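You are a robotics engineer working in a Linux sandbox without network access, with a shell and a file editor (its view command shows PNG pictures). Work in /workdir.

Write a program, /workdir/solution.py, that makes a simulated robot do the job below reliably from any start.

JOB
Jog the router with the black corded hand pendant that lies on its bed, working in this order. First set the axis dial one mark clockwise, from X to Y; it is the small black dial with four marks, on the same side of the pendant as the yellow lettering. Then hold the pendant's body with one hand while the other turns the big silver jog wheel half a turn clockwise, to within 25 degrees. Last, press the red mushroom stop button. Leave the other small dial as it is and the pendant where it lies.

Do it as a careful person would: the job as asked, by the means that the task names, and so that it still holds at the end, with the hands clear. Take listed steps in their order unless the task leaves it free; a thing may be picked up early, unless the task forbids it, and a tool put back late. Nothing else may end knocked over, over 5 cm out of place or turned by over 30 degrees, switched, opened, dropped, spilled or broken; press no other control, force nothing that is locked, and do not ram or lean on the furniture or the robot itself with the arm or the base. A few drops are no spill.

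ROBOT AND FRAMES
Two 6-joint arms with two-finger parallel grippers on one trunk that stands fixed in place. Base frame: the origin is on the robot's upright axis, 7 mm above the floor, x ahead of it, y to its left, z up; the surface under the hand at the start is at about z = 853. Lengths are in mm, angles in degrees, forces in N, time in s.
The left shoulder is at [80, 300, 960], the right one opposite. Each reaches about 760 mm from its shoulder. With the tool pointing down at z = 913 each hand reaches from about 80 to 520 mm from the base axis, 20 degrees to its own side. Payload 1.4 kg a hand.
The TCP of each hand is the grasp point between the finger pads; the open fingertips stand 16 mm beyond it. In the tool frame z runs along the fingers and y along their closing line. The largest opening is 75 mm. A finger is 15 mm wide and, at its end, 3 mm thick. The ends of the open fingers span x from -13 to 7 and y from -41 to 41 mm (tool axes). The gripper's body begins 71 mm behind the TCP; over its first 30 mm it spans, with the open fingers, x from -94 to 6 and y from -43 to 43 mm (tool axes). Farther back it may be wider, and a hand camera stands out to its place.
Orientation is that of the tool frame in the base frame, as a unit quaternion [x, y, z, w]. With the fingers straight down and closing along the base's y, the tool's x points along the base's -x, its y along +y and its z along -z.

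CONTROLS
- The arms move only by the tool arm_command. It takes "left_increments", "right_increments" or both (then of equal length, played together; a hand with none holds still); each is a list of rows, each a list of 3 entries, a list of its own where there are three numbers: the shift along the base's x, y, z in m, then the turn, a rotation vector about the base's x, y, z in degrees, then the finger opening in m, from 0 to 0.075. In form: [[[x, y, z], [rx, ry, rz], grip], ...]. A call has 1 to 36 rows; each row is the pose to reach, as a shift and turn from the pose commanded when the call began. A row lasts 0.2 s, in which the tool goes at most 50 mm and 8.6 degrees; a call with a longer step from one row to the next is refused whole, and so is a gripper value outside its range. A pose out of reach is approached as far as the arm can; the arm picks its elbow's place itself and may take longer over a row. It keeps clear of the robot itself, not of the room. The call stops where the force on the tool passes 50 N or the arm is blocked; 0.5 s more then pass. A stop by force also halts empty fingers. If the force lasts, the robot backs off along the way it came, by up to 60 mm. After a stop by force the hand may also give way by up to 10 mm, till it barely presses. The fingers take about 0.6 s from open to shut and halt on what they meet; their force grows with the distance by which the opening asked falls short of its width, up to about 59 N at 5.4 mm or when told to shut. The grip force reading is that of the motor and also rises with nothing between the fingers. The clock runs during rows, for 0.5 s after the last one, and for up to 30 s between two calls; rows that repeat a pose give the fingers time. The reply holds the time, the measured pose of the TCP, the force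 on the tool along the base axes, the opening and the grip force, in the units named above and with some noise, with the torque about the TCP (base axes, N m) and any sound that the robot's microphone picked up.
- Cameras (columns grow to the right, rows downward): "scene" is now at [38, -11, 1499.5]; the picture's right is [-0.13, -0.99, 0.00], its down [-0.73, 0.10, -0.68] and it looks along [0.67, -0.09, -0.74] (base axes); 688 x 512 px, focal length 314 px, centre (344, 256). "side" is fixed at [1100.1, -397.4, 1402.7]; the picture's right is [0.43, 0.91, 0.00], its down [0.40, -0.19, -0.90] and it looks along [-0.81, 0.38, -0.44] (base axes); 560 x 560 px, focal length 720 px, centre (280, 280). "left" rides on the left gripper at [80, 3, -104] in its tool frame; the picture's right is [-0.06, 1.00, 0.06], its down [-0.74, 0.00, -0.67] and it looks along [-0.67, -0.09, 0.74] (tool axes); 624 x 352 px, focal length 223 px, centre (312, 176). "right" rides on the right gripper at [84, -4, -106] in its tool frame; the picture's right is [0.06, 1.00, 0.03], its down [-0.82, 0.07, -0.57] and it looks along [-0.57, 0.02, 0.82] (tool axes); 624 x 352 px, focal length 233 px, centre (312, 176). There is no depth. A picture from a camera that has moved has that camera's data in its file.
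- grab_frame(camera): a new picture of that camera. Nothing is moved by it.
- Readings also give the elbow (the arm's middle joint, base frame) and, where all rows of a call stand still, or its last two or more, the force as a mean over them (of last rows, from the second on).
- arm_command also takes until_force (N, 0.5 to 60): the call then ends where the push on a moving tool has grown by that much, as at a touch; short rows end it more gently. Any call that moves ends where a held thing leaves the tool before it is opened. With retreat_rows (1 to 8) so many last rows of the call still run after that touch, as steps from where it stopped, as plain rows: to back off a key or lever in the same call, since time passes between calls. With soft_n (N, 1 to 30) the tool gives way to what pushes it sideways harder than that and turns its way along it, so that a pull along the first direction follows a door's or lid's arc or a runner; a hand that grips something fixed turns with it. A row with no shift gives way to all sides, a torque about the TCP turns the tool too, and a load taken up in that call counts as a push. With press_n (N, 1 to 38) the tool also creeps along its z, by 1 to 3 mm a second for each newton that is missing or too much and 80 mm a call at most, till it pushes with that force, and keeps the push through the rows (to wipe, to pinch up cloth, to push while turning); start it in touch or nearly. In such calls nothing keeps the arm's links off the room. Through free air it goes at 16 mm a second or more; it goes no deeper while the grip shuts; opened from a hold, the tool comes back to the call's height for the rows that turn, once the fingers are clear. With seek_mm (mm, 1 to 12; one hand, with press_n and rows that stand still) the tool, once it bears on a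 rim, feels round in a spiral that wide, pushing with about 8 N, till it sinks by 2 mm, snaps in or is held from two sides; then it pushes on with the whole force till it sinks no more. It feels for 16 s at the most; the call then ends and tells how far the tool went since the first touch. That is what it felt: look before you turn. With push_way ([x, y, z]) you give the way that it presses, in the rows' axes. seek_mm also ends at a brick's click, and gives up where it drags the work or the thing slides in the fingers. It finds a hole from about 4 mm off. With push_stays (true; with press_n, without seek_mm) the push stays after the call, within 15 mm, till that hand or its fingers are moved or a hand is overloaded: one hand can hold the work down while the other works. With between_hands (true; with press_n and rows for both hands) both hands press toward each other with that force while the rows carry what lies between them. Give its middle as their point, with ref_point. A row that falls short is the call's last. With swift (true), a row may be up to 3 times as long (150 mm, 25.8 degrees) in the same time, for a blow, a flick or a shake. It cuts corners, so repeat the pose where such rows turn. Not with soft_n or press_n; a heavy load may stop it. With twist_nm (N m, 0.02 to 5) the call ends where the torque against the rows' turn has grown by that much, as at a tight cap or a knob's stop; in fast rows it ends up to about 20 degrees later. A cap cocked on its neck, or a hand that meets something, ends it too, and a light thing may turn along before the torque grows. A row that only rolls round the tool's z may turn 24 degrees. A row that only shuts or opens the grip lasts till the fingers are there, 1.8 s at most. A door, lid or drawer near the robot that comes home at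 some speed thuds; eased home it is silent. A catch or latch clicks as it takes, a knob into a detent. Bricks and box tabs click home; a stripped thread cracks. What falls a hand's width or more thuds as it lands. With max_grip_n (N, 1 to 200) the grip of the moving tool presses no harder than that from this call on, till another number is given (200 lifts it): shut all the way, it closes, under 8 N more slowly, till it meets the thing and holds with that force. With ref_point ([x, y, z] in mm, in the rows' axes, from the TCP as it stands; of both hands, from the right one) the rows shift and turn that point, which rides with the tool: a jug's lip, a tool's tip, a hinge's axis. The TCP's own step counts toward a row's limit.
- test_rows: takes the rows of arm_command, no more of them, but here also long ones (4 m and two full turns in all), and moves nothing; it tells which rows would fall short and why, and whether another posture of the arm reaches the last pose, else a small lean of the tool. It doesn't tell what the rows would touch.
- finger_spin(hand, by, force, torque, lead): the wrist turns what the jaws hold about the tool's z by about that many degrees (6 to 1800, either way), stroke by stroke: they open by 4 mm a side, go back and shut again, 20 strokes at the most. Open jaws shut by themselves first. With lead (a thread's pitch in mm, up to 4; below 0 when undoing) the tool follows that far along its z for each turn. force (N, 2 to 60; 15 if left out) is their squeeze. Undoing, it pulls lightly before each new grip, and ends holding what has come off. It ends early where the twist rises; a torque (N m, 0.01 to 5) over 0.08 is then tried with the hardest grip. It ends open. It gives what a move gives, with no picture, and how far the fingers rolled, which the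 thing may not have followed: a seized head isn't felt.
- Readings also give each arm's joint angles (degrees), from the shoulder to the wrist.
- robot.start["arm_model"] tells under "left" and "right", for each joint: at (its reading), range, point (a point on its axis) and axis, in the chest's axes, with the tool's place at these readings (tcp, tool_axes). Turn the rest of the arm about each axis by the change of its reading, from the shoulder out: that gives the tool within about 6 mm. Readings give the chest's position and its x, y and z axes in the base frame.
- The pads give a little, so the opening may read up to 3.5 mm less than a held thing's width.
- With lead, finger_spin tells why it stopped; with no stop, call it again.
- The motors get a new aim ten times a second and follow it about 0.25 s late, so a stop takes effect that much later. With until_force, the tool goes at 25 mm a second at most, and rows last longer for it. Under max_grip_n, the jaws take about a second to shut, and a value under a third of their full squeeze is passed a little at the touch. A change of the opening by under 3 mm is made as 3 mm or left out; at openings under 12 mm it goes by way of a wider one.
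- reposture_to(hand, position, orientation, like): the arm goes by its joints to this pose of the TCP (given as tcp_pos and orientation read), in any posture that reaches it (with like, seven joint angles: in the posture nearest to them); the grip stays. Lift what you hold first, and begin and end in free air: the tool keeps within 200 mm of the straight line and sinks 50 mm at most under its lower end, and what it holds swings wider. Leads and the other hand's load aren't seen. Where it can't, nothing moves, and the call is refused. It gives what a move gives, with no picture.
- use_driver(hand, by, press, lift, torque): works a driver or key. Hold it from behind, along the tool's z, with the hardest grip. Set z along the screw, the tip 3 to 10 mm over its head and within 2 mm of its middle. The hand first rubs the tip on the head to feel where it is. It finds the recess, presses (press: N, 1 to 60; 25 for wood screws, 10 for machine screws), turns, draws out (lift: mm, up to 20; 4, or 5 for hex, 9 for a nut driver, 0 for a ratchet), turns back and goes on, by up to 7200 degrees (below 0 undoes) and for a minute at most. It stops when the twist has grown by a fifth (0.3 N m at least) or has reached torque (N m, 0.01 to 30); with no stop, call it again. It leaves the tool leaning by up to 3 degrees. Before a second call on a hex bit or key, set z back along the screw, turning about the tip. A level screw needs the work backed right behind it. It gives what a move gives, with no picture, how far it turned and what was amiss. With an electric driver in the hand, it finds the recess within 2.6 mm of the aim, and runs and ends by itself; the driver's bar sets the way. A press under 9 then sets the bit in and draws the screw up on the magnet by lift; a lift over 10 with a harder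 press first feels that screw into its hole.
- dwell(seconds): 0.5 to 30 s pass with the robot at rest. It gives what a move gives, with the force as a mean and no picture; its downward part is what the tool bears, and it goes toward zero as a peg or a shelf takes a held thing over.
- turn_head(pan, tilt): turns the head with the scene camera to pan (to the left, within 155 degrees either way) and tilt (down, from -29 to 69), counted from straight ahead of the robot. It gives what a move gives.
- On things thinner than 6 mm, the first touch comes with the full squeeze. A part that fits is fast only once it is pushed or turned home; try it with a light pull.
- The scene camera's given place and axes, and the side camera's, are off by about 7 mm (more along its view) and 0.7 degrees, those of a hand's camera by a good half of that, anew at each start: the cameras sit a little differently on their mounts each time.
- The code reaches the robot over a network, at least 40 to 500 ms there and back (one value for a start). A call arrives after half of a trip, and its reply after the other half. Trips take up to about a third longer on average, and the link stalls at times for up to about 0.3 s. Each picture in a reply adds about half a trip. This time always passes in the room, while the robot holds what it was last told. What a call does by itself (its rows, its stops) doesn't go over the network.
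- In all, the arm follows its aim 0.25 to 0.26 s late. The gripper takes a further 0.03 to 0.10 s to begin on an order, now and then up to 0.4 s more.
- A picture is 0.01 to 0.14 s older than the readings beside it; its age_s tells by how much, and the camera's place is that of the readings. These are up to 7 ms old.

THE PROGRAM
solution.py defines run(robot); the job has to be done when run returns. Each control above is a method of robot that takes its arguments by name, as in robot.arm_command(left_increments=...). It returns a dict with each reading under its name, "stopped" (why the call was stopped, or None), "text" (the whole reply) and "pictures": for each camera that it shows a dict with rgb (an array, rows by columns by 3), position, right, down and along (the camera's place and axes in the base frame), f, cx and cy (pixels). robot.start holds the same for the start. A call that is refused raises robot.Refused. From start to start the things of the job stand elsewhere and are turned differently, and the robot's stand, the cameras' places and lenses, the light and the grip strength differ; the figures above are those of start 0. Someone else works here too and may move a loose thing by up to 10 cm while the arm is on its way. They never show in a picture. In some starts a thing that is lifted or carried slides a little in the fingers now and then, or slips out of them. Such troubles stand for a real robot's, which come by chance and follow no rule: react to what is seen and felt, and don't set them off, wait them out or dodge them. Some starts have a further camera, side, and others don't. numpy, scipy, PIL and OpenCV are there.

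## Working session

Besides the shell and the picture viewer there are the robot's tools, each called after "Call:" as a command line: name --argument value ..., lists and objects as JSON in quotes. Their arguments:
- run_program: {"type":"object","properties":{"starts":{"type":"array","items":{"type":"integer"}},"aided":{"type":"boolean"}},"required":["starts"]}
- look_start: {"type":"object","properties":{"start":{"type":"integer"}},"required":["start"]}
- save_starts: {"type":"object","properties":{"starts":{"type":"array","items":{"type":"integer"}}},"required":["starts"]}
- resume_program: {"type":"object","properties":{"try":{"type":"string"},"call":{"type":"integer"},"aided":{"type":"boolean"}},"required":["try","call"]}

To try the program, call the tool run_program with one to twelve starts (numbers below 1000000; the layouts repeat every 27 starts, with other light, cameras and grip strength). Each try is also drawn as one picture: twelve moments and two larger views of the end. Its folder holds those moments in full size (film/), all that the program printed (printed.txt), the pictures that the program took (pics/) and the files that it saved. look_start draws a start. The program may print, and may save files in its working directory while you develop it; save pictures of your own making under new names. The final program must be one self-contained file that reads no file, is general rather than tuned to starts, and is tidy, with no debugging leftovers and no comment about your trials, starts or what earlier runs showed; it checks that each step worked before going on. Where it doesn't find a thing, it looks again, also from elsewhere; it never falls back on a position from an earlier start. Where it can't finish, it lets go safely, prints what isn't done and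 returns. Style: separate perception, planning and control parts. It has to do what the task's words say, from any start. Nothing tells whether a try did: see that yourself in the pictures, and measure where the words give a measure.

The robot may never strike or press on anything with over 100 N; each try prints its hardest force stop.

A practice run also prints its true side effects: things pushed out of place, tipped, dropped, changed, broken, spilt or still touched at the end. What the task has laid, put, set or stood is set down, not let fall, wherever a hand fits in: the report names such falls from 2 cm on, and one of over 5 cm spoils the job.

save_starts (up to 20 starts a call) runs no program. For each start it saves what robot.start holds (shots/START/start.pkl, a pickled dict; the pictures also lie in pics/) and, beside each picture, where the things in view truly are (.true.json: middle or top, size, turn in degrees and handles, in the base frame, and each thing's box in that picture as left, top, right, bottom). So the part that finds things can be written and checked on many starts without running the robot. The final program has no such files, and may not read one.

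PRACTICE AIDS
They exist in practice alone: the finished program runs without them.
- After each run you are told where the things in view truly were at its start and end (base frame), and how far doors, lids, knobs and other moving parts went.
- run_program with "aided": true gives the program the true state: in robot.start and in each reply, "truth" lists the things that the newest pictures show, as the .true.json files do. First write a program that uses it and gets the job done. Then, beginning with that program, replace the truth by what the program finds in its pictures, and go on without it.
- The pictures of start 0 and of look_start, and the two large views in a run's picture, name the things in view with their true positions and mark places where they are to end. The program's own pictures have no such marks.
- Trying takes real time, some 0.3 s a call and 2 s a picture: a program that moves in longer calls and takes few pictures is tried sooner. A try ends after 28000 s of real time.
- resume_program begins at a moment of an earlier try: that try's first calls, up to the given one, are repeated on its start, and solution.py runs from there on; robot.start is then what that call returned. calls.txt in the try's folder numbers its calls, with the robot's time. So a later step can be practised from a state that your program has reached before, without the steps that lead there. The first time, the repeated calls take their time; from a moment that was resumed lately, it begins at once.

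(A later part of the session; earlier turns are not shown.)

View /workdir/dev/m.png

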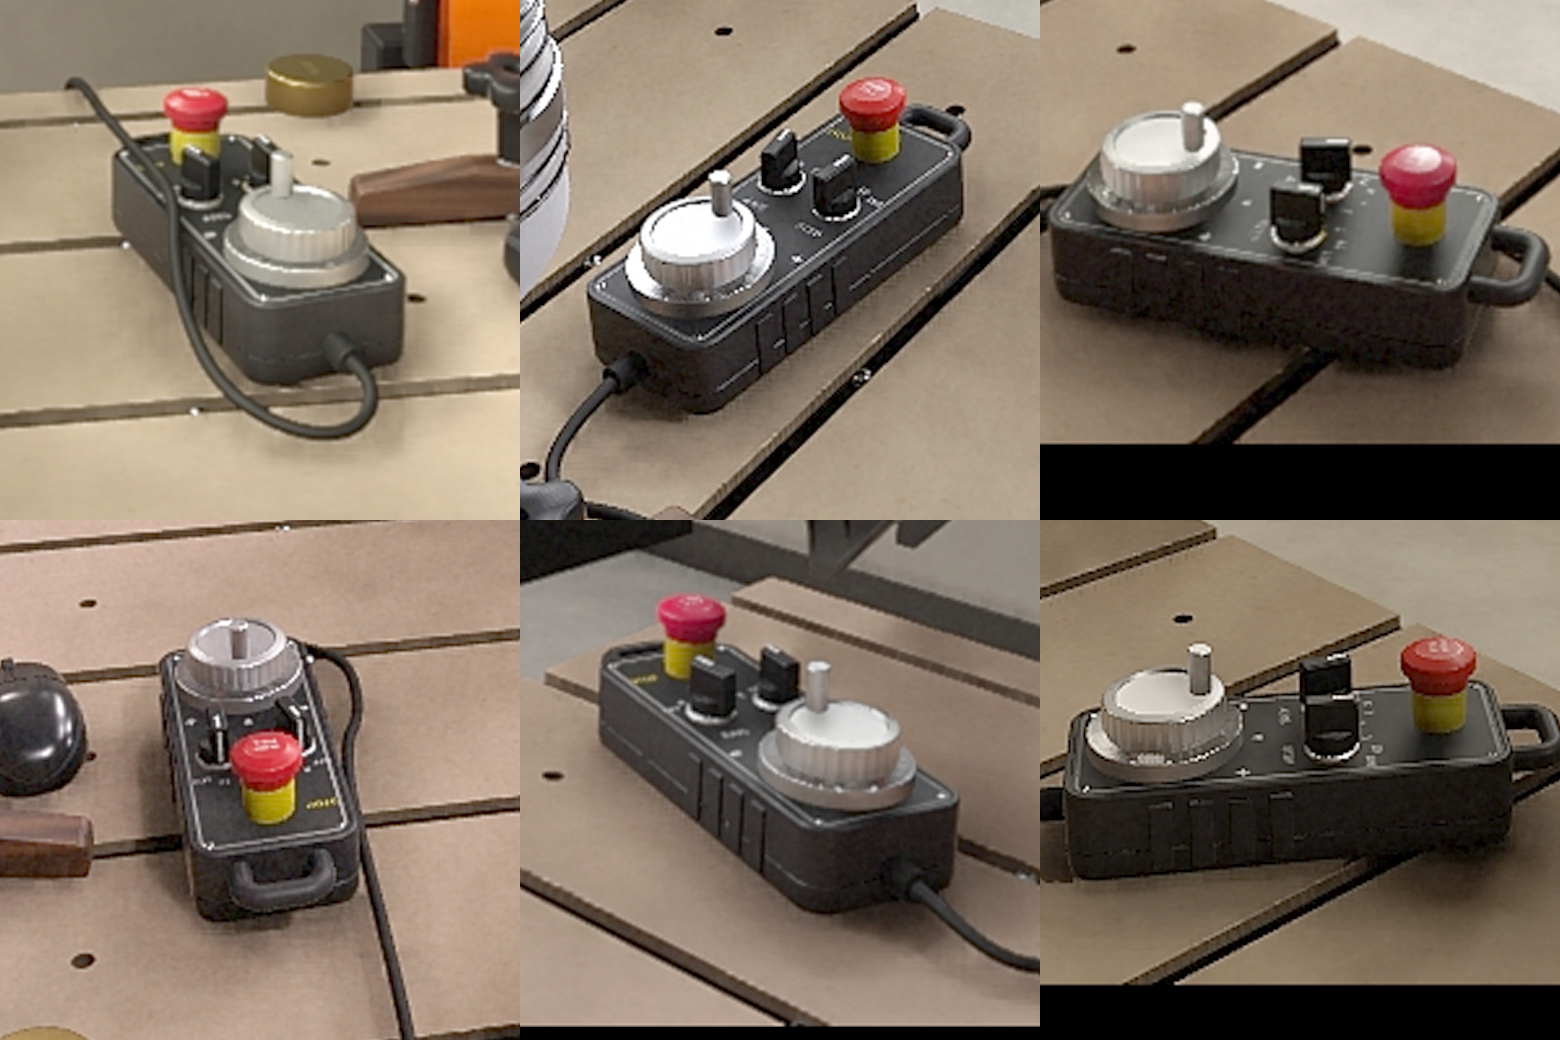

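Call:
look_start --start 22

```text
t: 0.0
left_tcp_pos: [396.9, 298.1, 885.9]
left_orientation: [0.004, 1.0, -0.004, 0.001]
left_force: [-0.5, 0.1, 0.9]
left_moment: [0.0, 0.0, 0.01]
left_opening: 75.1
left_grasp_force: 0.0
left_joint angles: [0.2, 26.6, 0.0, 93.2, 60.1, 89.6, -0.3]
left_elbow: [198.0, 300.1, 1196.1]
right_tcp_pos: [400.0, -300.6, 885.7]
right_orientation: [0.0, 1.0, 0.004, 0.007]
right_force: [0.6, -0.5, 0.6]
right_moment: [0.04, 0.0, 0.03]
right_opening: 75.1
right_grasp_force: 0.1
right_joint angles: [-0.3, 26.6, 0.0, 93.2, 59.5, 89.5, -0.3]
right_elbow: [198.0, -300.9, 1195.8]
chest position: [-0.2, -0.2, 960.1]
chest axes: [[1.0, 0.0, 0.0], [0.0, 1.0, 0.0], [0.0, 0.0, 1.0]]
head pan, tilt: [7.6, 39.5]
pictures: runs/003_start22/pics/000_scene.png, runs/003_start22/pics/000_right.png, runs/003_start22/pics/000_left.png, runs/003_start22/pics/000_side.png
```

View /workdir/runs/003_start22/pics/000_scene.png

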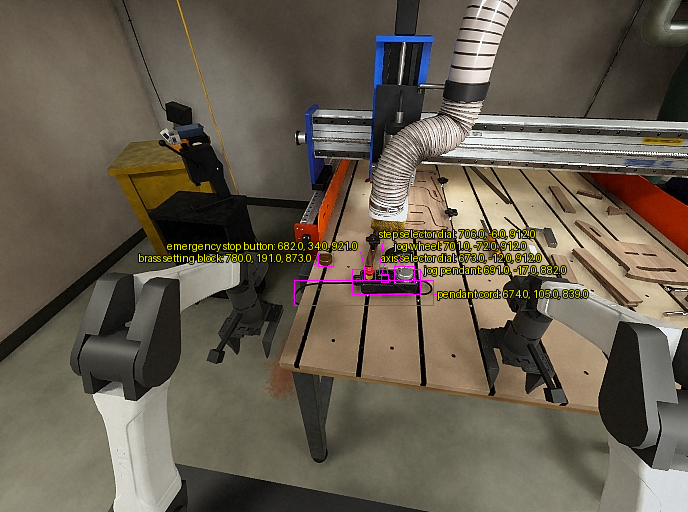

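View /workdir/runs/003_start22/pics/000_side.png

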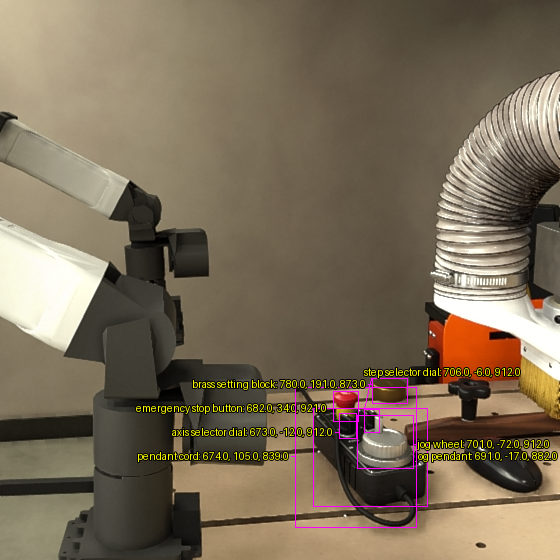

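```bash
cd /workdir && cat > dev/kin.py <<'E'
import numpy as np, pickle, json
from scipy.spatial.transform import Rotation as Rot
def rotv(v):
    a=np.linalg.norm(v)
    if a<1e-12: return np.eye(3)
    x,y,z=v/a; K=np.array([[0,-z,y],[z,0,-x],[-y,x,0]])
    return np.eye(3)+np.sin(a)*K+(1-np.cos(a))*K@K
class Arm:
    def __init__(s,start,side):
        m=start['arm_model'][side]; k=[0,1,3,4,5,6]
        c=np.array(start['chest position'])
        s.at=np.array(m['at'])[k]; s.rng=np.array(m['range'])[k]
        s.pt=np.array(m['point'])[k]+c; s.ax=np.array(m['axis'])[k]; s.ax/=np.linalg.norm(s.ax,axis=1)[:,None]
        s.tcp=np.array(m['tcp'])+c; s.R=Rot.from_matrix(np.array(m['tool_axes']).T).as_matrix()
    def fk(s,q):
        R=np.eye(3);t=np.zeros(3);P=[];A=[]
        for i in range(6):
            P.append(R@s.pt[i]+t);A.append(R@s.ax[i])
            r=rotv(s.ax[i]*np.radians(q[i]-s.at[i]))
            t=R@(s.pt[i]-r@s.pt[i])+t;R=R@r
        return R@s.tcp+t,R@s.R,np.array(P),np.array(A)
    def ik(s,p,R,q=None,margin=3):
        q=s.at.copy() if q is None else np.array(q,float)
        lo=s.rng[:,0]+margin;hi=s.rng[:,1]-margin; lo[2]=30
        for it in range(60):
            pp,RR,P,A=s.fk(q)
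            e=np.r_[p-pp,200*Rot.from_matrix(R@RR.T).as_rotvec()]
            if np.linalg.norm(e)<0.3: return q,0
            J=np.vstack([np.cross(A,pp-P).T,200*A.T])
            d=np.degrees(np.linalg.solve(J.T@J+100*np.eye(6),J.T@e))
            d*=min(1,25/np.abs(d).max())
            qn=np.clip(q+d,lo,hi)
            if np.abs(qn-q).max()<0.01: break
            q=qn
        return q,np.linalg.norm(e)
def truth(s):
    return {t['name']:t for t in json.load(open(f'/workdir/shots/{s}/pics/000_scene.true.json'))['things']}
def start(s): return pickle.load(open(f'/workdir/shots/{s}/start.pkl','rb'))
def Rz(a): return rotv(np.array([0,0,np.radians(a)]))
def Ry(a): return rotv(np.array([0,np.radians(a),0]))
def Rx(a): return rotv(np.array([np.radians(a),0,0]))
DOWN=np.diag([-1.,1,-1])
def tool(az,tilt,lean=0): return Rz(az)@Rx(lean)@Ry(-tilt)@DOWN
E
cat > dev/reach.py <<'E'
from kin import *
st=start(0); arms={h:Arm(st,h) for h in ('left','right')}
def rng(v): return f'{min(v)}..{max(v)}' if v else '-'
for s in range(27):
    T=truth(s);p=T['jog pendant'];c=np.array(p['centre']);c[2]=p['foot_top_z'][0];yaw=p['yaw']
    W=lambda v:c+Rz(yaw)@np.array(v,float)
    out=f'{s} {c[:2]} {yaw} '
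    for h,a in arms.items():
        out+=f' |{h[0].upper()} hold:'
        for nm,pos,az in (('in',[0,65,26],yaw-90),('out',[0,65,26],yaw+90)):
            ok=[t for t in range(-70,81,10) if a.ik(W(pos),tool(az,t))[1]<1]
            if ok: out+=f' {nm} {rng(ok)}'
        out+=' dial:'
        for k in range(4):
            ok=[t for t in range(-60,71,10) if all(a.ik(W([-16.5,8.6,58]),tool(yaw+90+90*k+d,t))[1]<1 for d in (15,-20))]
            if ok: out+=f' k{k} {rng(ok)}'
    print(out)
E
cd dev && time python3 reach.py
```

```text
0 [559.  33.] -136.0  |L hold: out 40..80 dial: k0 40..70 |R hold: dial: k1 50..70
1 [668.  88.] 29.0  |L hold: in 50..80 dial: |R hold: dial: k3 70..70
2 [514.  76.] 27.0  |L hold: in 0..80 dial: k2 10..70 k3 20..70 |R hold: dial: k3 40..70
3 [ 636. -105.] -113.0  |L hold: dial: k0 70..70 |R hold: out 60..80 dial:
4 [575.  20.] 10.0  |L hold: in 40..80 out -40..-20 dial: k3 50..70 |R hold: out 80..80 dial: k3 50..70
5 [600.  12.] -30.0  |L hold: dial: k3 40..70 |R hold: out 60..80 dial: k0 60..70
6 [507.  82.] -131.0  |L hold: out 30..80 dial: k0 20..70 |R hold: dial: k1 40..70
7 [617. -43.] -164.0  |L hold: out 80..80 dial: |R hold: dial: k1 50..70
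8 [543.  73.] 89.0  |L hold: in 10..80 dial: k2 30..70 |R hold: in 30..80 dial: k2 60..70
9 [562. -37.] 38.0  |L hold: in 30..80 dial: k2 40..70 |R hold: dial: k3 30..70
10 [ 482. -132.] -84.0  |L hold: out 60..80 dial: k0 70..70 k3 60..70 |R hold: out 20..80 dial: k0 10..70 k1 10..40
11 [651. -50.] -3.0  |L hold: dial: k3 70..70 |R hold: dial: k3 60..70
12 [ 596. -121.] 57.0  |L hold: in 40..80 dial: k2 60..70 |R hold: in 20..80 out -50..-20 dial: k2 60..70 k3 40..70
13 [525. -85.] 155.0  |L hold: dial: k1 50..70 |R hold: in 0..80 dial: k1 30..70 k2 30..70
14 [583.  41.] 56.0  |L hold: in 20..80 dial: k2 40..70 |R hold: dial: k3 50..70
15 [563.  -5.] 138.0  |L hold: dial: k1 40..70 |R hold: in 20..80 dial: k2 40..70
16 [534. -25.] -1.0  |L hold: in 40..80 out -60..-20 dial: k3 40..70 |R hold: out 50..80 dial: k0 60..70 k3 30..70
17 [596.  -5.] -97.0  |L hold: out 60..80 dial: k0 50..70 |R hold: out 60..80 dial: k0 70..70
18 [ 576. -127.] -81.0  |L hold: dial: |R hold: out 40..80 dial: k0 30..70
19 [597. -39.] 84.0  |L hold: in 40..80 dial: k2 60..70 |R hold: in 30..80 dial: k2 50..70
20 [561. -11.] 62.0  |L hold: in 20..80 dial: k2 40..70 |R hold: in 40..80 out -70..-20 dial: k3 40..70
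21 [515.  71.] 73.0  |L hold: in 0..80 dial: k2 20..70 |R hold: in 40..80 out -60..-20 dial: k3 40..70
22 [691. -17.] 11.0  |L hold: dial: |R hold: dial: k3 70..70
23 [606.  54.] -7.0  |L hold: dial: k3 40..70 |R hold: out 80..80 dial:
24 [683.  30.] 56.0  |L hold: in 40..80 dial: k2 60..70 |R hold: dial:
25 [572. -39.] -61.0  |L hold: out 80..80 dial: k3 50..70 |R hold: out 50..80 dial: k0 40..70
26 [605.  37.] 159.0  |L hold: dial: k1 50..70 |R hold: in 40..80 dial: k2 70..70
real	0m22.423s
user	0m22.426s
sys	0m0.070s
```

```bash
cd /workdir && cat > dev/base.py <<'E'
import numpy as np, pickle, json, time
from scipy.spatial.transform import Rotation as Rot
def rotv(v):
    a=np.linalg.norm(v)
    if a<1e-12: return np.eye(3)
    x,y,z=v/a; K=np.array([[0,-z,y],[z,0,-x],[-y,x,0]])
    return np.eye(3)+np.sin(a)*K+(1-np.cos(a))*K@K
def Rz(a): return rotv(np.array([0,0,np.radians(a)]))
def Ry(a): return rotv(np.array([0,np.radians(a),0]))
def Rx(a): return rotv(np.array([np.radians(a),0,0]))
DOWN=np.diag([-1.,1,-1])
def tool(az,tilt,lean=0): return Rz(az)@Rx(lean)@Ry(-tilt)@DOWN
LOG=[]
def log(tag,r):
    LOG.append((tag,r))
    return r
class H:
    def __init__(s,robot,side):
        s.robot=robot;s.side=side
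        s.p=np.array(robot.start[side+'_tcp_pos']);s.R=Rot.from_quat(robot.start[side+'_orientation']).as_matrix();s.g=robot.start[side+'_opening']
        s.g=min(s.g,75)
    def go(s,p,R,g=None,step=35,ang=7,hold=2,**kw):
        if g is not None: s.g=g
        d=np.array(p,float)-s.p; w=Rot.from_matrix(R@s.R.T).as_rotvec(degrees=True)
        n=int(max(1,np.ceil(np.linalg.norm(d)/step),np.ceil(np.linalg.norm(w)/ang)))
        rows=[[(d*min(1,i/n)/1000).tolist(),(w*min(1,i/n)).tolist(),s.g/1000] for i in range(1,n+1+hold)]
        t=time.time()
        r=s.robot.arm_command(**{s.side+'_increments':rows},**kw)
        s.p=np.array(p,float);s.R=R
        m=np.array(r[s.side+'_tcp_pos']);Rm=Rot.from_quat(r[s.side+'_orientation']).as_matrix()
        print(s.side,'t',r['t'],'err',np.round(m-s.p,1),np.round(Rot.from_matrix(Rm@R.T).as_rotvec(degrees=True),1),'F',r[s.side+'_force'],r[s.side+'_moment'],'q',r[s.side+'_joint angles'],r[s.side+'_opening'],r['stopped'],list(r['pictures']),round(time.time()-t,1))
        return log('go',r)
E
cat dev/base.py > solution.py; cat >> solution.py <<'E'
def run(robot):
    L=H(robot,'left');R=H(robot,'right')
    T={t['name']:t for t in robot.start['truth']} if isinstance(robot.start['truth'],list) else None
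    print(str(robot.start['truth'])[:300])
    p=T['jog pendant'];c=np.array(p['centre']);c[2]=p['foot_top_z'][0];yaw=p['yaw']
    W=lambda v:c+Rz(yaw)@np.array(v,float)
    r=L.go(L.p+[0,0,110],L.R); print(r['text']); print(r.keys())
    R.go(R.p+[0,0,110],R.R)
    def pic(cam):
        r=log('pic',robot.grab_frame(camera=cam)); return r
    for v,az,t,g in (([0,0,110],-60,20,75),([0,0,95],-25,30,75),([-10,0,95],15,25,75),([-30,0,100],40,10,40),([-16,9,90],-55,35,20),([0,0,150],-30,25,0),([0,30,100],-100,15,75)):
        L.go(W(v),tool(az,t),g)
        r=pic('left')
    print(r['text'])
    pic('side');pic('scene')
    L.go([400,60,1030],tool(-30,10),75)
    R.go([420,-120,1000],tool(90,40),75)
    pic('right');pic('side');pic('scene')
    L.go([400,60,1030],tool(0,0),75)
    pic('right');pic('side')
    L.go([400,100,1030],tool(-90,0),75)
    pic('right');pic('side');pic('scene')
    L.go([400,100,1030],tool(-90,0),0)
    pic('right');pic('side')
    L.go([400,100,1030],tool(55,0),30)
    pic('right');pic('side')
    print(robot.test_rows(left_increments=[[[0.3,0,0],[0,0,0],0.03]])['text'])
    pickle.dump(LOG,open('log.pkl','wb'))
E
```

```text
(no output)
```

Call:
run_program --starts '[2]' --aided true

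```text
start 2: the program ran to its end; ended at 46 s after 37 calls; force stops 0; side effects: none; picture: runs/004_start2/film.png
truly, at the start (base frame, mm): axis selector dial middle [496.0, 76.0, 901.0], turned to -15.0 degrees (shut -45.0, open 45.0); jog pendant middle [514.0, 76.0, 871.0], turned 27.0 degrees; jog wheel middle [539.0, 27.0, 901.0], turned to 0.0 degrees (shut 0.0, open 360.0); emergency stop button middle [491.0, 123.0, 909.0], slid to 0.0 (shut 0.0, open 4.0); pendant cord middle [529.0, 201.0, 813.0]; step selector dial middle [525.0, 91.0, 901.0], turned to 0.0 degrees (shut -35.0, open 35.0); brass setting block middle [710.0, 288.0, 861.0], turned -84.0 degrees; wooden clamp knob middle [782.0, 136.0, 914.0], turned to -128.0 degrees (shut -180.0, open 1800.0); seat slat middle [776.0, -494.0, 857.0], turned 14.0 degrees; computer mouse middle [737.0, 13.0, 869.0], turned -7.0 degrees; wooden clamp arm middle [808.0, 136.0, 869.0], turned to 0.0 degrees (shut 0.0, open 80.0)
truly, at the end (base frame, mm): axis selector dial middle [499.0, 79.0, 901.0], turned to -15.0 degrees (shut -45.0, open 45.0); jog pendant middle [517.0, 78.0, 871.0], turned 25.0 degrees; jog wheel middle [541.0, 28.0, 901.0], turned to -0.0 degrees (shut 0.0, open 360.0); emergency stop button middle [495.0, 126.0, 909.0], slid to 0.0 (shut 0.0, open 4.0); step selector dial middle [529.0, 93.0, 901.0], turned to -0.0 degrees (shut -35.0, open 35.0); pendant cord middle [529.0, 201.0, 813.0]; computer mouse middle [737.0, 13.0, 869.0], turned -7.0 degrees; secondary mouse button middle [762.0, -3.0, 873.0], slid to -0.0 (shut 0.0, open 2.0); scroll wheel middle [764.0, 10.0, 873.0], turned to 0.0 degrees (shut 0.0, open 360.0); primary mouse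 button middle [765.0, 22.0, 873.0], slid to -0.0 (shut 0.0, open 2.0); wooden clamp knob middle [782.0, 136.0, 914.0], turned to -128.0 degrees (shut -180.0, open 1800.0); brass setting block middle [710.0, 288.0, 861.0], turned -84.0 degrees; wooden clamp arm middle [808.0, 136.0, 869.0], turned to 0.0 degrees (shut 0.0, open 80.0)
truly, parts that move: axis selector dial turns from -45 (shut) to 45 (open) degrees: -15 at the start, -15 to -15 on the way, -15 at the end; jog wheel turns from 0 (shut) to 360 (open) degrees: 0 at the start, 0 to 0 on the way, -0 at the end; emergency stop button slides from 0 (shut) to 4 (open) mm: 0 at the start, 0 to 0 on the way, 0 at the end; step selector dial turns from -35 (shut) to 35 (open) degrees: 0 at the start, 0 to 0 on the way, -0 at the end; wooden clamp knob turns from -180 (shut) to 1800 (open) degrees: -128 at the start, -128 to -128 on the way, -128 at the end; wooden clamp arm turns from 0 (shut) to 80 (open) degrees: 0 at the start, 0 to 0 on the way, 0 at the end; primary mouse button slides from 0 (shut) to 2 (open) mm: -0 at the start, -0 to -0 on the way, -0 at the end; secondary mouse button slides from 0 (shut) to 2 (open) mm: -0 at the start, -0 to -0 on the way, -0 at the end
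ht_opening', 'right_grasp_force', 'right_joint angles', 'right_elbow', "left joints allow a turn about the tool's z of", 'chest position', 'chest axes', 'head pan, tilt', 'truth', 'pictures'])
right t 3.8 err [ 1.4  0.3 -1. ] [-0.   0.   0.1] F [-2.7, 0.2, -2.4] [0.0, -0.04, 0.01] q [0.3, 25.2, 0.0, 70.2, 84.2, 90.4, -0.4] 74.9 None [] 0.9
left t 6.8 err [ 7.7 -3.8  6.5] [-0.5 -2.2  0.4] F [-3.3, 1.0, -1.2] [-0.1, -0.25, 0.06] q [25.4, 58.7, 0.0, 18.6, 83.8, 79.3, -32.7] 74.9 None [] 1.4
left t 9.5 err [-0.3  0.7 -6.8] [ 0.4  1.  -0.2] F [4.9, -2.8, -0.1] [-0.01, 0.05, -0.02] q [26.3, 36.0, 0.0, 68.1, 46.8, 90.6, 1.0] 74.9 None [] 1.2
left t 12.2 err [0.5 1.2 3.9] [-0.4 -0.2 -0.3] F [-6.5, 4.2, -1.8] [-0.05, -0.03, -0.07] q [29.4, 44.2, 0.0, 50.2, 66.7, 106.8, 41.3] 74.9 None [] 1.2
left t 14.0 err [13.8 -2.1 -1.8] [ 1.6 -7.7 -9.9] F [1.1, -1.3, 0.0] [-0.12, -0.27, -0.05] q [28.7, 55.5, 0.0, 28.5, 84.2, 103.2, 57.8] 40.0 None [] 0.8
left t 18.2 err [ 3.8 -0.9 -6.2] [-3.  -5.  -9.3] F [2.0, -2.6, 0.0] [0.04, -0.04, 0.06] q [21.9, 27.6, 0.0, 85.5, 33.6, 66.0, -36.0] 20.2 None [] 2.4
left t 20.4 err [5.8 4.3 1.5] [-2.2 -6.  -9.5] F [-5.1, 2.7, -2.3] [-0.06, -0.06, -0.03] q [24.6, 37.2, 0.0, 52.3, 59.9, 83.8, -13.5] 0.0 None [] 1.4
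left t 23.5 err [18.2 -5.9 10.3] [-8.5 -3.7  3.1] F [-5.2, 0.6, -1.5] [-0.11, -0.35, 0.04] q [21.7, 52.2, 0.0, 32.4, 84.5, 69.2, -73.8] 74.9 None [] 1.3
taken
left t 27.8 err [ 7.2 -0.8 -0.4] [-1.5 -6.7  2.8] F [-0.5, 1.4, -3.2] [-0.07, 0.01, -0.04] q [35.6, 32.4, 0.0, 50.6, 80.8, 94.1, 7.7] 74.9 None [] 1.5
right t 31.7 err [-1.1 -2.9  0. ] [-0.4 -0.1 -0.5] F [-2.6, -1.1, -1.4] [-0.08, 0.02, -0.04] q [16.4, 18.5, 0.0, 81.2, 66.7, 52.4, -68.5] 74.9 None [] 1.7
left t 34.0 err [10.  -5.4  5.3] [ -2.  -15.8 -17.1] F [-4.8, 2.7, -5.2] [-0.2, -0.19, -0.05] q [35.3, 36.5, 0.0, 42.3, 86.2, 95.3, 17.5] 74.9 None [] 0.6
left t 37.8 err [ 9.2 -8.  -3.4] [-14.1  -1.6  -2.7] F [3.9, -3.5, 1.4] [0.0, -0.12, 0.03] q [31.5, 30.3, 0.0, 54.0, 87.0, 78.6, -60.4] 74.9 None [] 1.4
left t 40.6 err [ 8.5 -7.7 -3.4] [-14.4  -1.4  -2.7] F [4.6, -3.3, 1.9] [-0.04, -0.06, 0.03] q [31.3, 30.2, 0.0, 54.3, 87.0, 78.4, -60.4] 0.0 None [] 0.8
left t 45.4 err [ 3.5 -8.2  0.5] [  9.2 -12.1 -37.4] F [1.5, -1.1, 0.6] [-0.05, 0.04, -0.04] q [31.3, 30.3, 0.0, 53.1, 86.9, 101.3, 47.8] 29.9 None [] 2.1
left hand would fall short: row 1 (row 1: joint 4 at its end (1 is at the shoulder); short by 291.0 mm and 0.0 degrees; no clear posture reaches the last pose from here)
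```

```bash
cd /workdir/runs/004_start2 && ls . pics film && head -c 2500 printed.txt; head -8 calls.txt | cut -c1-200
```

```text
.:
calls.txt
film
film.png
log.pkl
pics
printed.txt
solution.py

film:
00_0s.png
01_7s.png
02_12s.png
03_18s.png
04_24s.png
05_24s.png
06_32s.png
07_33s.png
08_38s.png
09_39s.png
10_45s.png
11_46s.png

pics:
000_left.json
000_left.png
000_right.json
000_right.png
000_scene.json
000_scene.png
000_side.json
000_side.png
005_left.json
005_left.png
007_left.json
007_left.png
010_left.json
010_left.png
012_left.json
012_left.png
015_left.json
015_left.png
017_left.json
017_left.png
020_left.json
020_left.png
021_side.json
021_side.png
022_scene.json
022_scene.png
026_right.json
026_right.png
027_side.json
027_side.png
028_scene.json
028_scene.png
030_right.json
030_right.png
031_side.json
031_side.png
034_right.json
034_right.png
035_side.json
035_side.png
036_scene.json
036_scene.png
038_right.json
038_right.png
039_side.json
039_side.png
042_right.json
042_right.png
043_side.json
043_side.png
[{'name': 'axis selector dial', 'centre': [496.0, 76.0, 901.0], 'handles': [[496.0, 76.0, 906.0]], 'moves': 'turns', 'axis': [0.0, 0.0, -1.0], 'pivot': [496.0, 76.0, 890.0], 'now': -15.0, 'shut_open': [-45.0, 45.0]}, {'name': 'jog pendant', 'centre': [514.0, 76.0, 871.0], 'size': [72.0, 215.0, 38.0]
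left t 1.9 err [-0.6  0.  -4.2] [ 0.1  0.7 -0. ] F [-2.0, 0.9, -2.4] [-0.02, 0.0, -0.02] q [-0.3, 25.3, 0.0, 70.7, 84.3, 89.6, -0.2] 74.9 None [] 1.0
t: 1.9
left_tcp_pos: [397.4, 300.9, 992.8]
left_orientation: [-0.002, 1.0, -0.003, -0.003]
left_force: [-2.0, 0.9, -2.4]
left_mean force: [-2.52, -0.02, -2.03]
left_moment: [-0.02, 0.0, -0.02]
left_opening: 74.9
left_grasp_force: 0.1
left_joint angles: [-0.3, 25.3, 0.0, 70.7, 84.3, 89.6, -0.2]
left_elbow: [193.0, 300.8, 1198.9]
right_tcp_pos: [398.1, -299.4, 885.9]
right_orientation: [-0.006, 1.0, -0.004, 0.003]
right_force: [1.0, -0.1, 0.1]
right_mean force: [0.15, 0.09, -0.32]
right_moment: [0.04, 0.02, -0.01]
right_opening: 74.9
right_grasp_force: 0.0
right_joint angles: [0.3, 26.6, 0.0, 93.3, 59.8, 90.4, -0.3]
right_elbow: [197.9, -298.9, 1196.1]
left joints allow a turn about the tool's z of: [120.0, -120.0]
chest position: [-0.1, -0.1, 960.0]
chest axes: [[1.0, 0.0, 0.0], [0.0, 1.0, 0.0], [0.0, 0.0, 1.0]]
head pan, tilt: [-4.2, 47.7]
dict_keys(['stopped', 'text', 't', 'left_tcp_pos', 'left_orientation', 'left_force', 'left_mean force', 'left_moment', 'left_opening', 'left_grasp_force', 'left_joint angles', 'left_elbow', 'right_tcp_pos', 'right_orientation', 'right_force', 'right_mean force', 'right_moment', 'right_opening', 'right_grasp_force', 'right_joint angles', 'right_elbow', "left joints allow a turn about the tool's z of", 'chest position', 'chest axes', 'head pan, tilt', 'truth', 'pictures'])
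right t 3.8 err [ 1.4  0.3 -1. ] [-0.   0.   0.1] F [-2.7, 0.2, -2.4] [0.0, -0.04, 0.01] q [0.3, 25.2, 0.0, 70.2, 84.2, 90.4, -0.4] 74.9 None [] 0.9
left t 6.8 err [ 7.7 -3.8  6.5] [-0.5 -2.2  0.4] F [-3.3, 1.0, -1.2] [-0.1, -0.25, 0.06] q [25.4, 58.7, 0.0, 18.6, 83.8, 79.3, -32.7] 74.9 None [] 1.4
left t 9.5 err [-0.3  0.7 -6.8] [ 0.4  1.  -0.2] F [4.9, -2.8, -0.1] [-0.01, 0.05, -0.02] q [26.3, 36.0, 0.0, 68.1, 46.8, 90.6, 1.0] 74.9 None [] 1.2
left t 12.2 err [0.5 1.2 3.9] [-0.4 -0.2 -0.3] F [-6.5, 4.2, -1.8] [-0.05, -0.03, -0.07] q [29.4, 44.2, 0.0, 50.2, 66.7, 106.8, 41.3] 74.9 None [] 1.2
left t 14.0 err [13.8 -2.1 -1.8] [ 1.6 -7.7 -9.9] F [1.1, -1.3, 0.0] [-0.12, -0.27, -0.05] q [28.7, 55.5, 0.0, 28.5, 84.1 1.9 s arm_command
2 3.8 s arm_command
3 6.8 s arm_command
4 7.1 s grab_frame
5 9.5 s arm_command
6 9.8 s grab_frame
7 12.2 s arm_command
8 12.4 s grab_frame
```

View /workdir/runs/004_start2/film.png

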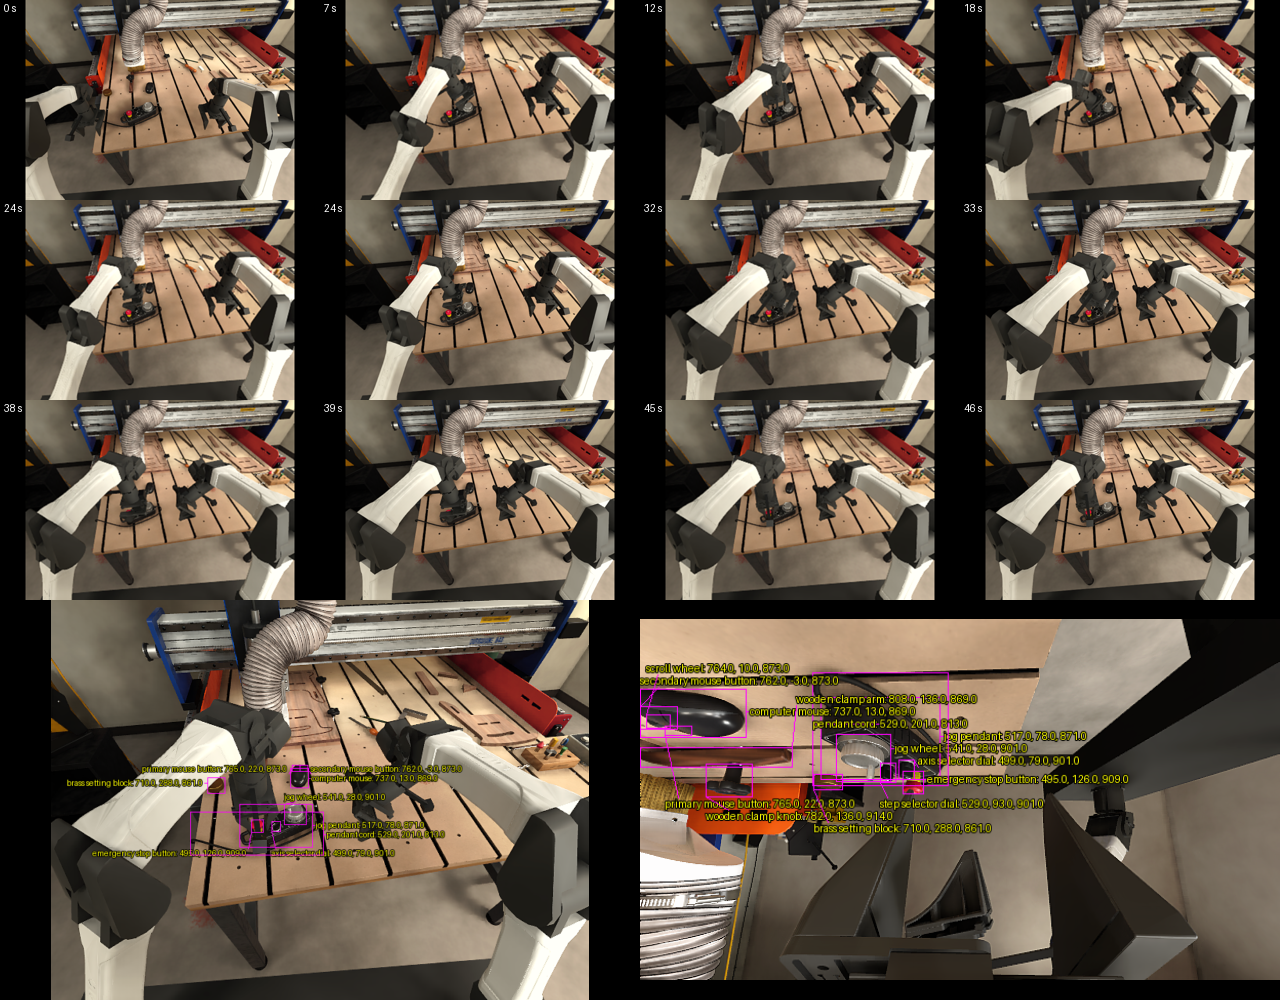

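```bash
cd /workdir && cat > dev/tile.py <<'E'
import sys,numpy as np,cv2
from PIL import Image
def tile(ims,cols,out='/workdir/dev/m.png',gamma=0.7,scale=1):
    ims=[np.array(Image.open(i).convert('RGB')) if isinstance(i,str) else i for i in ims]
    if scale!=1: ims=[cv2.resize(i,None,fx=scale,fy=scale,interpolation=cv2.INTER_AREA if scale<1 else cv2.INTER_CUBIC) for i in ims]
    h=max(i.shape[0] for i in ims);w=max(i.shape[1] for i in ims)
    rows=(len(ims)+cols-1)//cols
    M=np.zeros((rows*h,cols*w,3),np.uint8)
    for k,i in enumerate(ims): M[k//cols*h:k//cols*h+i.shape[0],k%cols*w:k%cols*w+i.shape[1]]=255*(i/255.)**gamma
    Image.fromarray(M).save(out)
if __name__=='__main__': tile(sys.argv[3:],int(sys.argv[1]),scale=float(sys.argv[2]))
E
P=runs/004_start2/pics; python3 dev/tile.py 2 1 $P/0{05,07,10,12,15,17,20}_left.png $P/026_right.png; cp dev/m.png dev/m1.png;  python3 dev/tile.py 3 0.9 $P/0{21,27,31,35,39,43}_side.png
python3 -c "
import pickle
for t,r in pickle.load(open('runs/004_start2/log.pkl','rb'))[:18]:
    print(t,r.get('t'),[(x['centre'],x['yaw']) for x in r['truth'] if x['name']=='jog pendant'], list(r.keys()) if t=='pic' else '')
" | head -18
```

```text
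go 1.9 [([514.0, 76.0, 871.0], 27.0)] 
go 3.8 [([514.0, 76.0, 871.0], 27.0)] 
go 6.8 [([514.0, 76.0, 871.0], 27.0)] 
pic None [([514.0, 76.0, 871.0], 27.0)] ['stopped', 'text', 'taken', 'truth', 'pictures']
go 9.5 [([514.0, 76.0, 871.0], 27.0)] 
pic None [([514.0, 76.0, 871.0], 27.0)] ['stopped', 'text', 'taken', 'truth', 'pictures']
go 12.2 [([514.0, 76.0, 871.0], 27.0)] 
pic None [([514.0, 76.0, 871.0], 27.0)] ['stopped', 'text', 'taken', 'truth', 'pictures']
go 14.0 [([514.0, 76.0, 871.0], 27.0)] 
pic None [([514.0, 76.0, 871.0], 27.0)] ['stopped', 'text', 'taken', 'truth', 'pictures']
go 18.2 [([515.0, 76.0, 871.0], 26.0)] 
pic None [([515.0, 76.0, 871.0], 26.0)] ['stopped', 'text', 'taken', 'truth', 'pictures']
go 20.4 [([517.0, 78.0, 871.0], 25.0)] 
pic None [([517.0, 78.0, 871.0], 25.0)] ['stopped', 'text', 'taken', 'truth', 'pictures']
go 23.5 [([517.0, 78.0, 871.0], 25.0)] 
pic None [([517.0, 78.0, 871.0], 25.0)] ['stopped', 'text', 'taken', 'truth', 'pictures']
pic None [([517.0, 78.0, 871.0], 25.0)] ['stopped', 'text', 'taken', 'truth', 'pictures']
pic None [([517.0, 78.0, 871.0], 25.0)] ['stopped', 'text', 'taken', 'truth', 'pictures']
```

View /workdir/dev/m1.png

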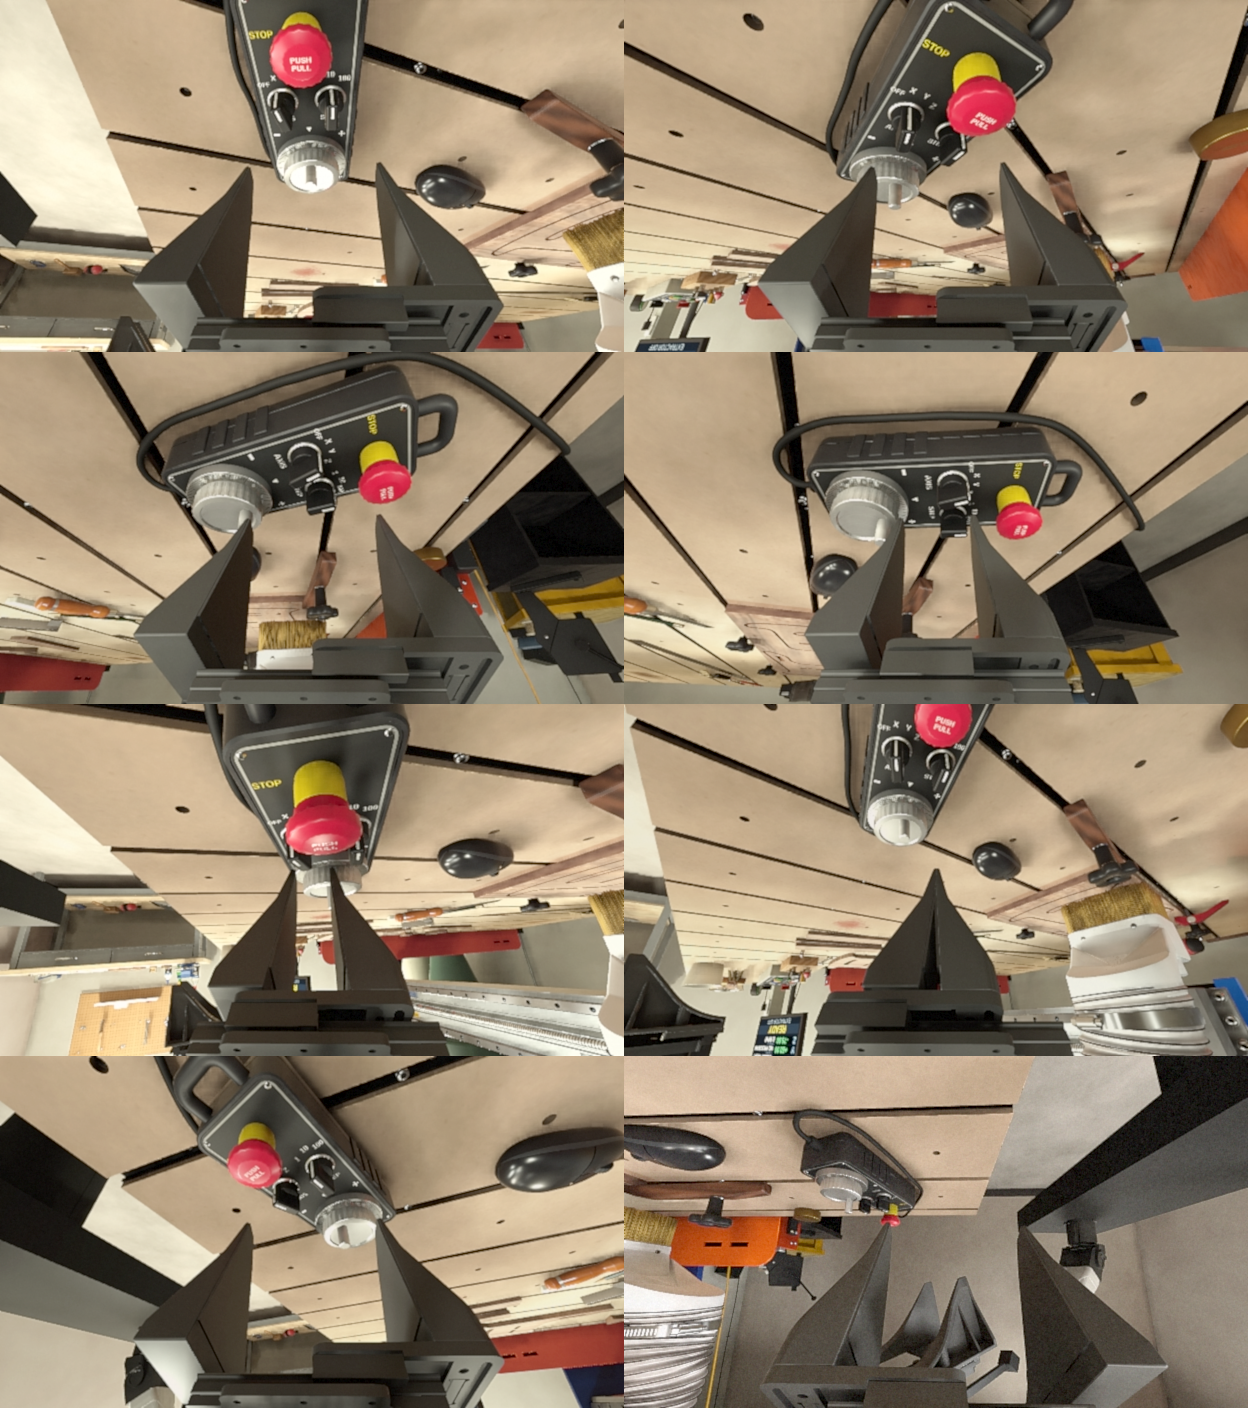

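View /workdir/dev/m.png

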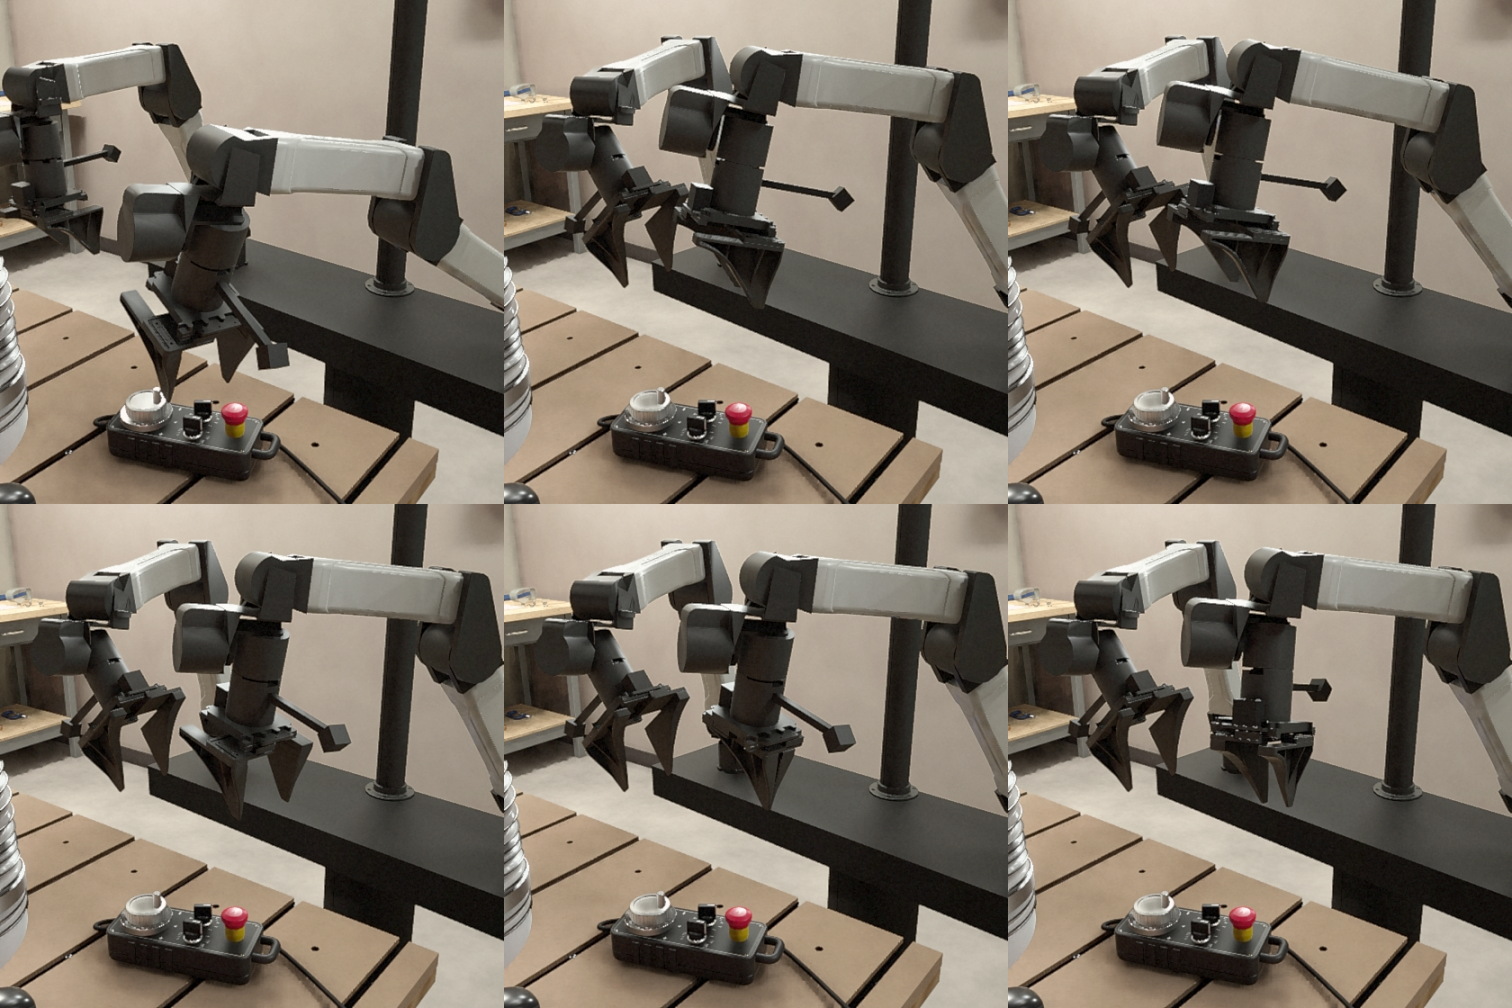

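```bash
cd /workdir && cat > dev/zoom.py <<'E'
import sys,numpy as np,cv2
from PIL import Image
def zoom(path,x0,y0,x1,y1,s,step=20,gamma=0.65):
    im=np.array(Image.open(path).convert('RGB')) if isinstance(path,str) else path
    M=np.array([[s,0,-s*x0],[0,s,-s*y0]],float)
    z=cv2.warpAffine(im,M,(int(s*(x1-x0)),int(s*(y1-y0))),flags=cv2.INTER_CUBIC)
    z=(255*(z/255.)**gamma).astype(np.uint8)
    for x in range((x0//step+1)*step,x1,step):
        cv2.putText(z,str(x),(int(s*(x-x0))-12,12),0,0.4,(0,255,255),1)
        for y in range((y0//step+1)*step,y1,step): cv2.circle(z,(int(s*(x-x0)),int(s*(y-y0))),1,(0,255,255),-1)
    for y in range((y0//step+1)*step,y1,step): cv2.putText(z,str(y),(0,int(s*(y-y0))+4),0,0.4,(0,255,255),1)
    return z
if __name__=='__main__':
    Image.fromarray(zoom(sys.argv[1],*map(int,sys.argv[2:6]),float(sys.argv[6]))).save('/workdir/dev/m.png')
E
python3 dev/zoom.py runs/004_start2/pics/010_left.png 140 0 470 200 4.5
```

```text
(no output)
```

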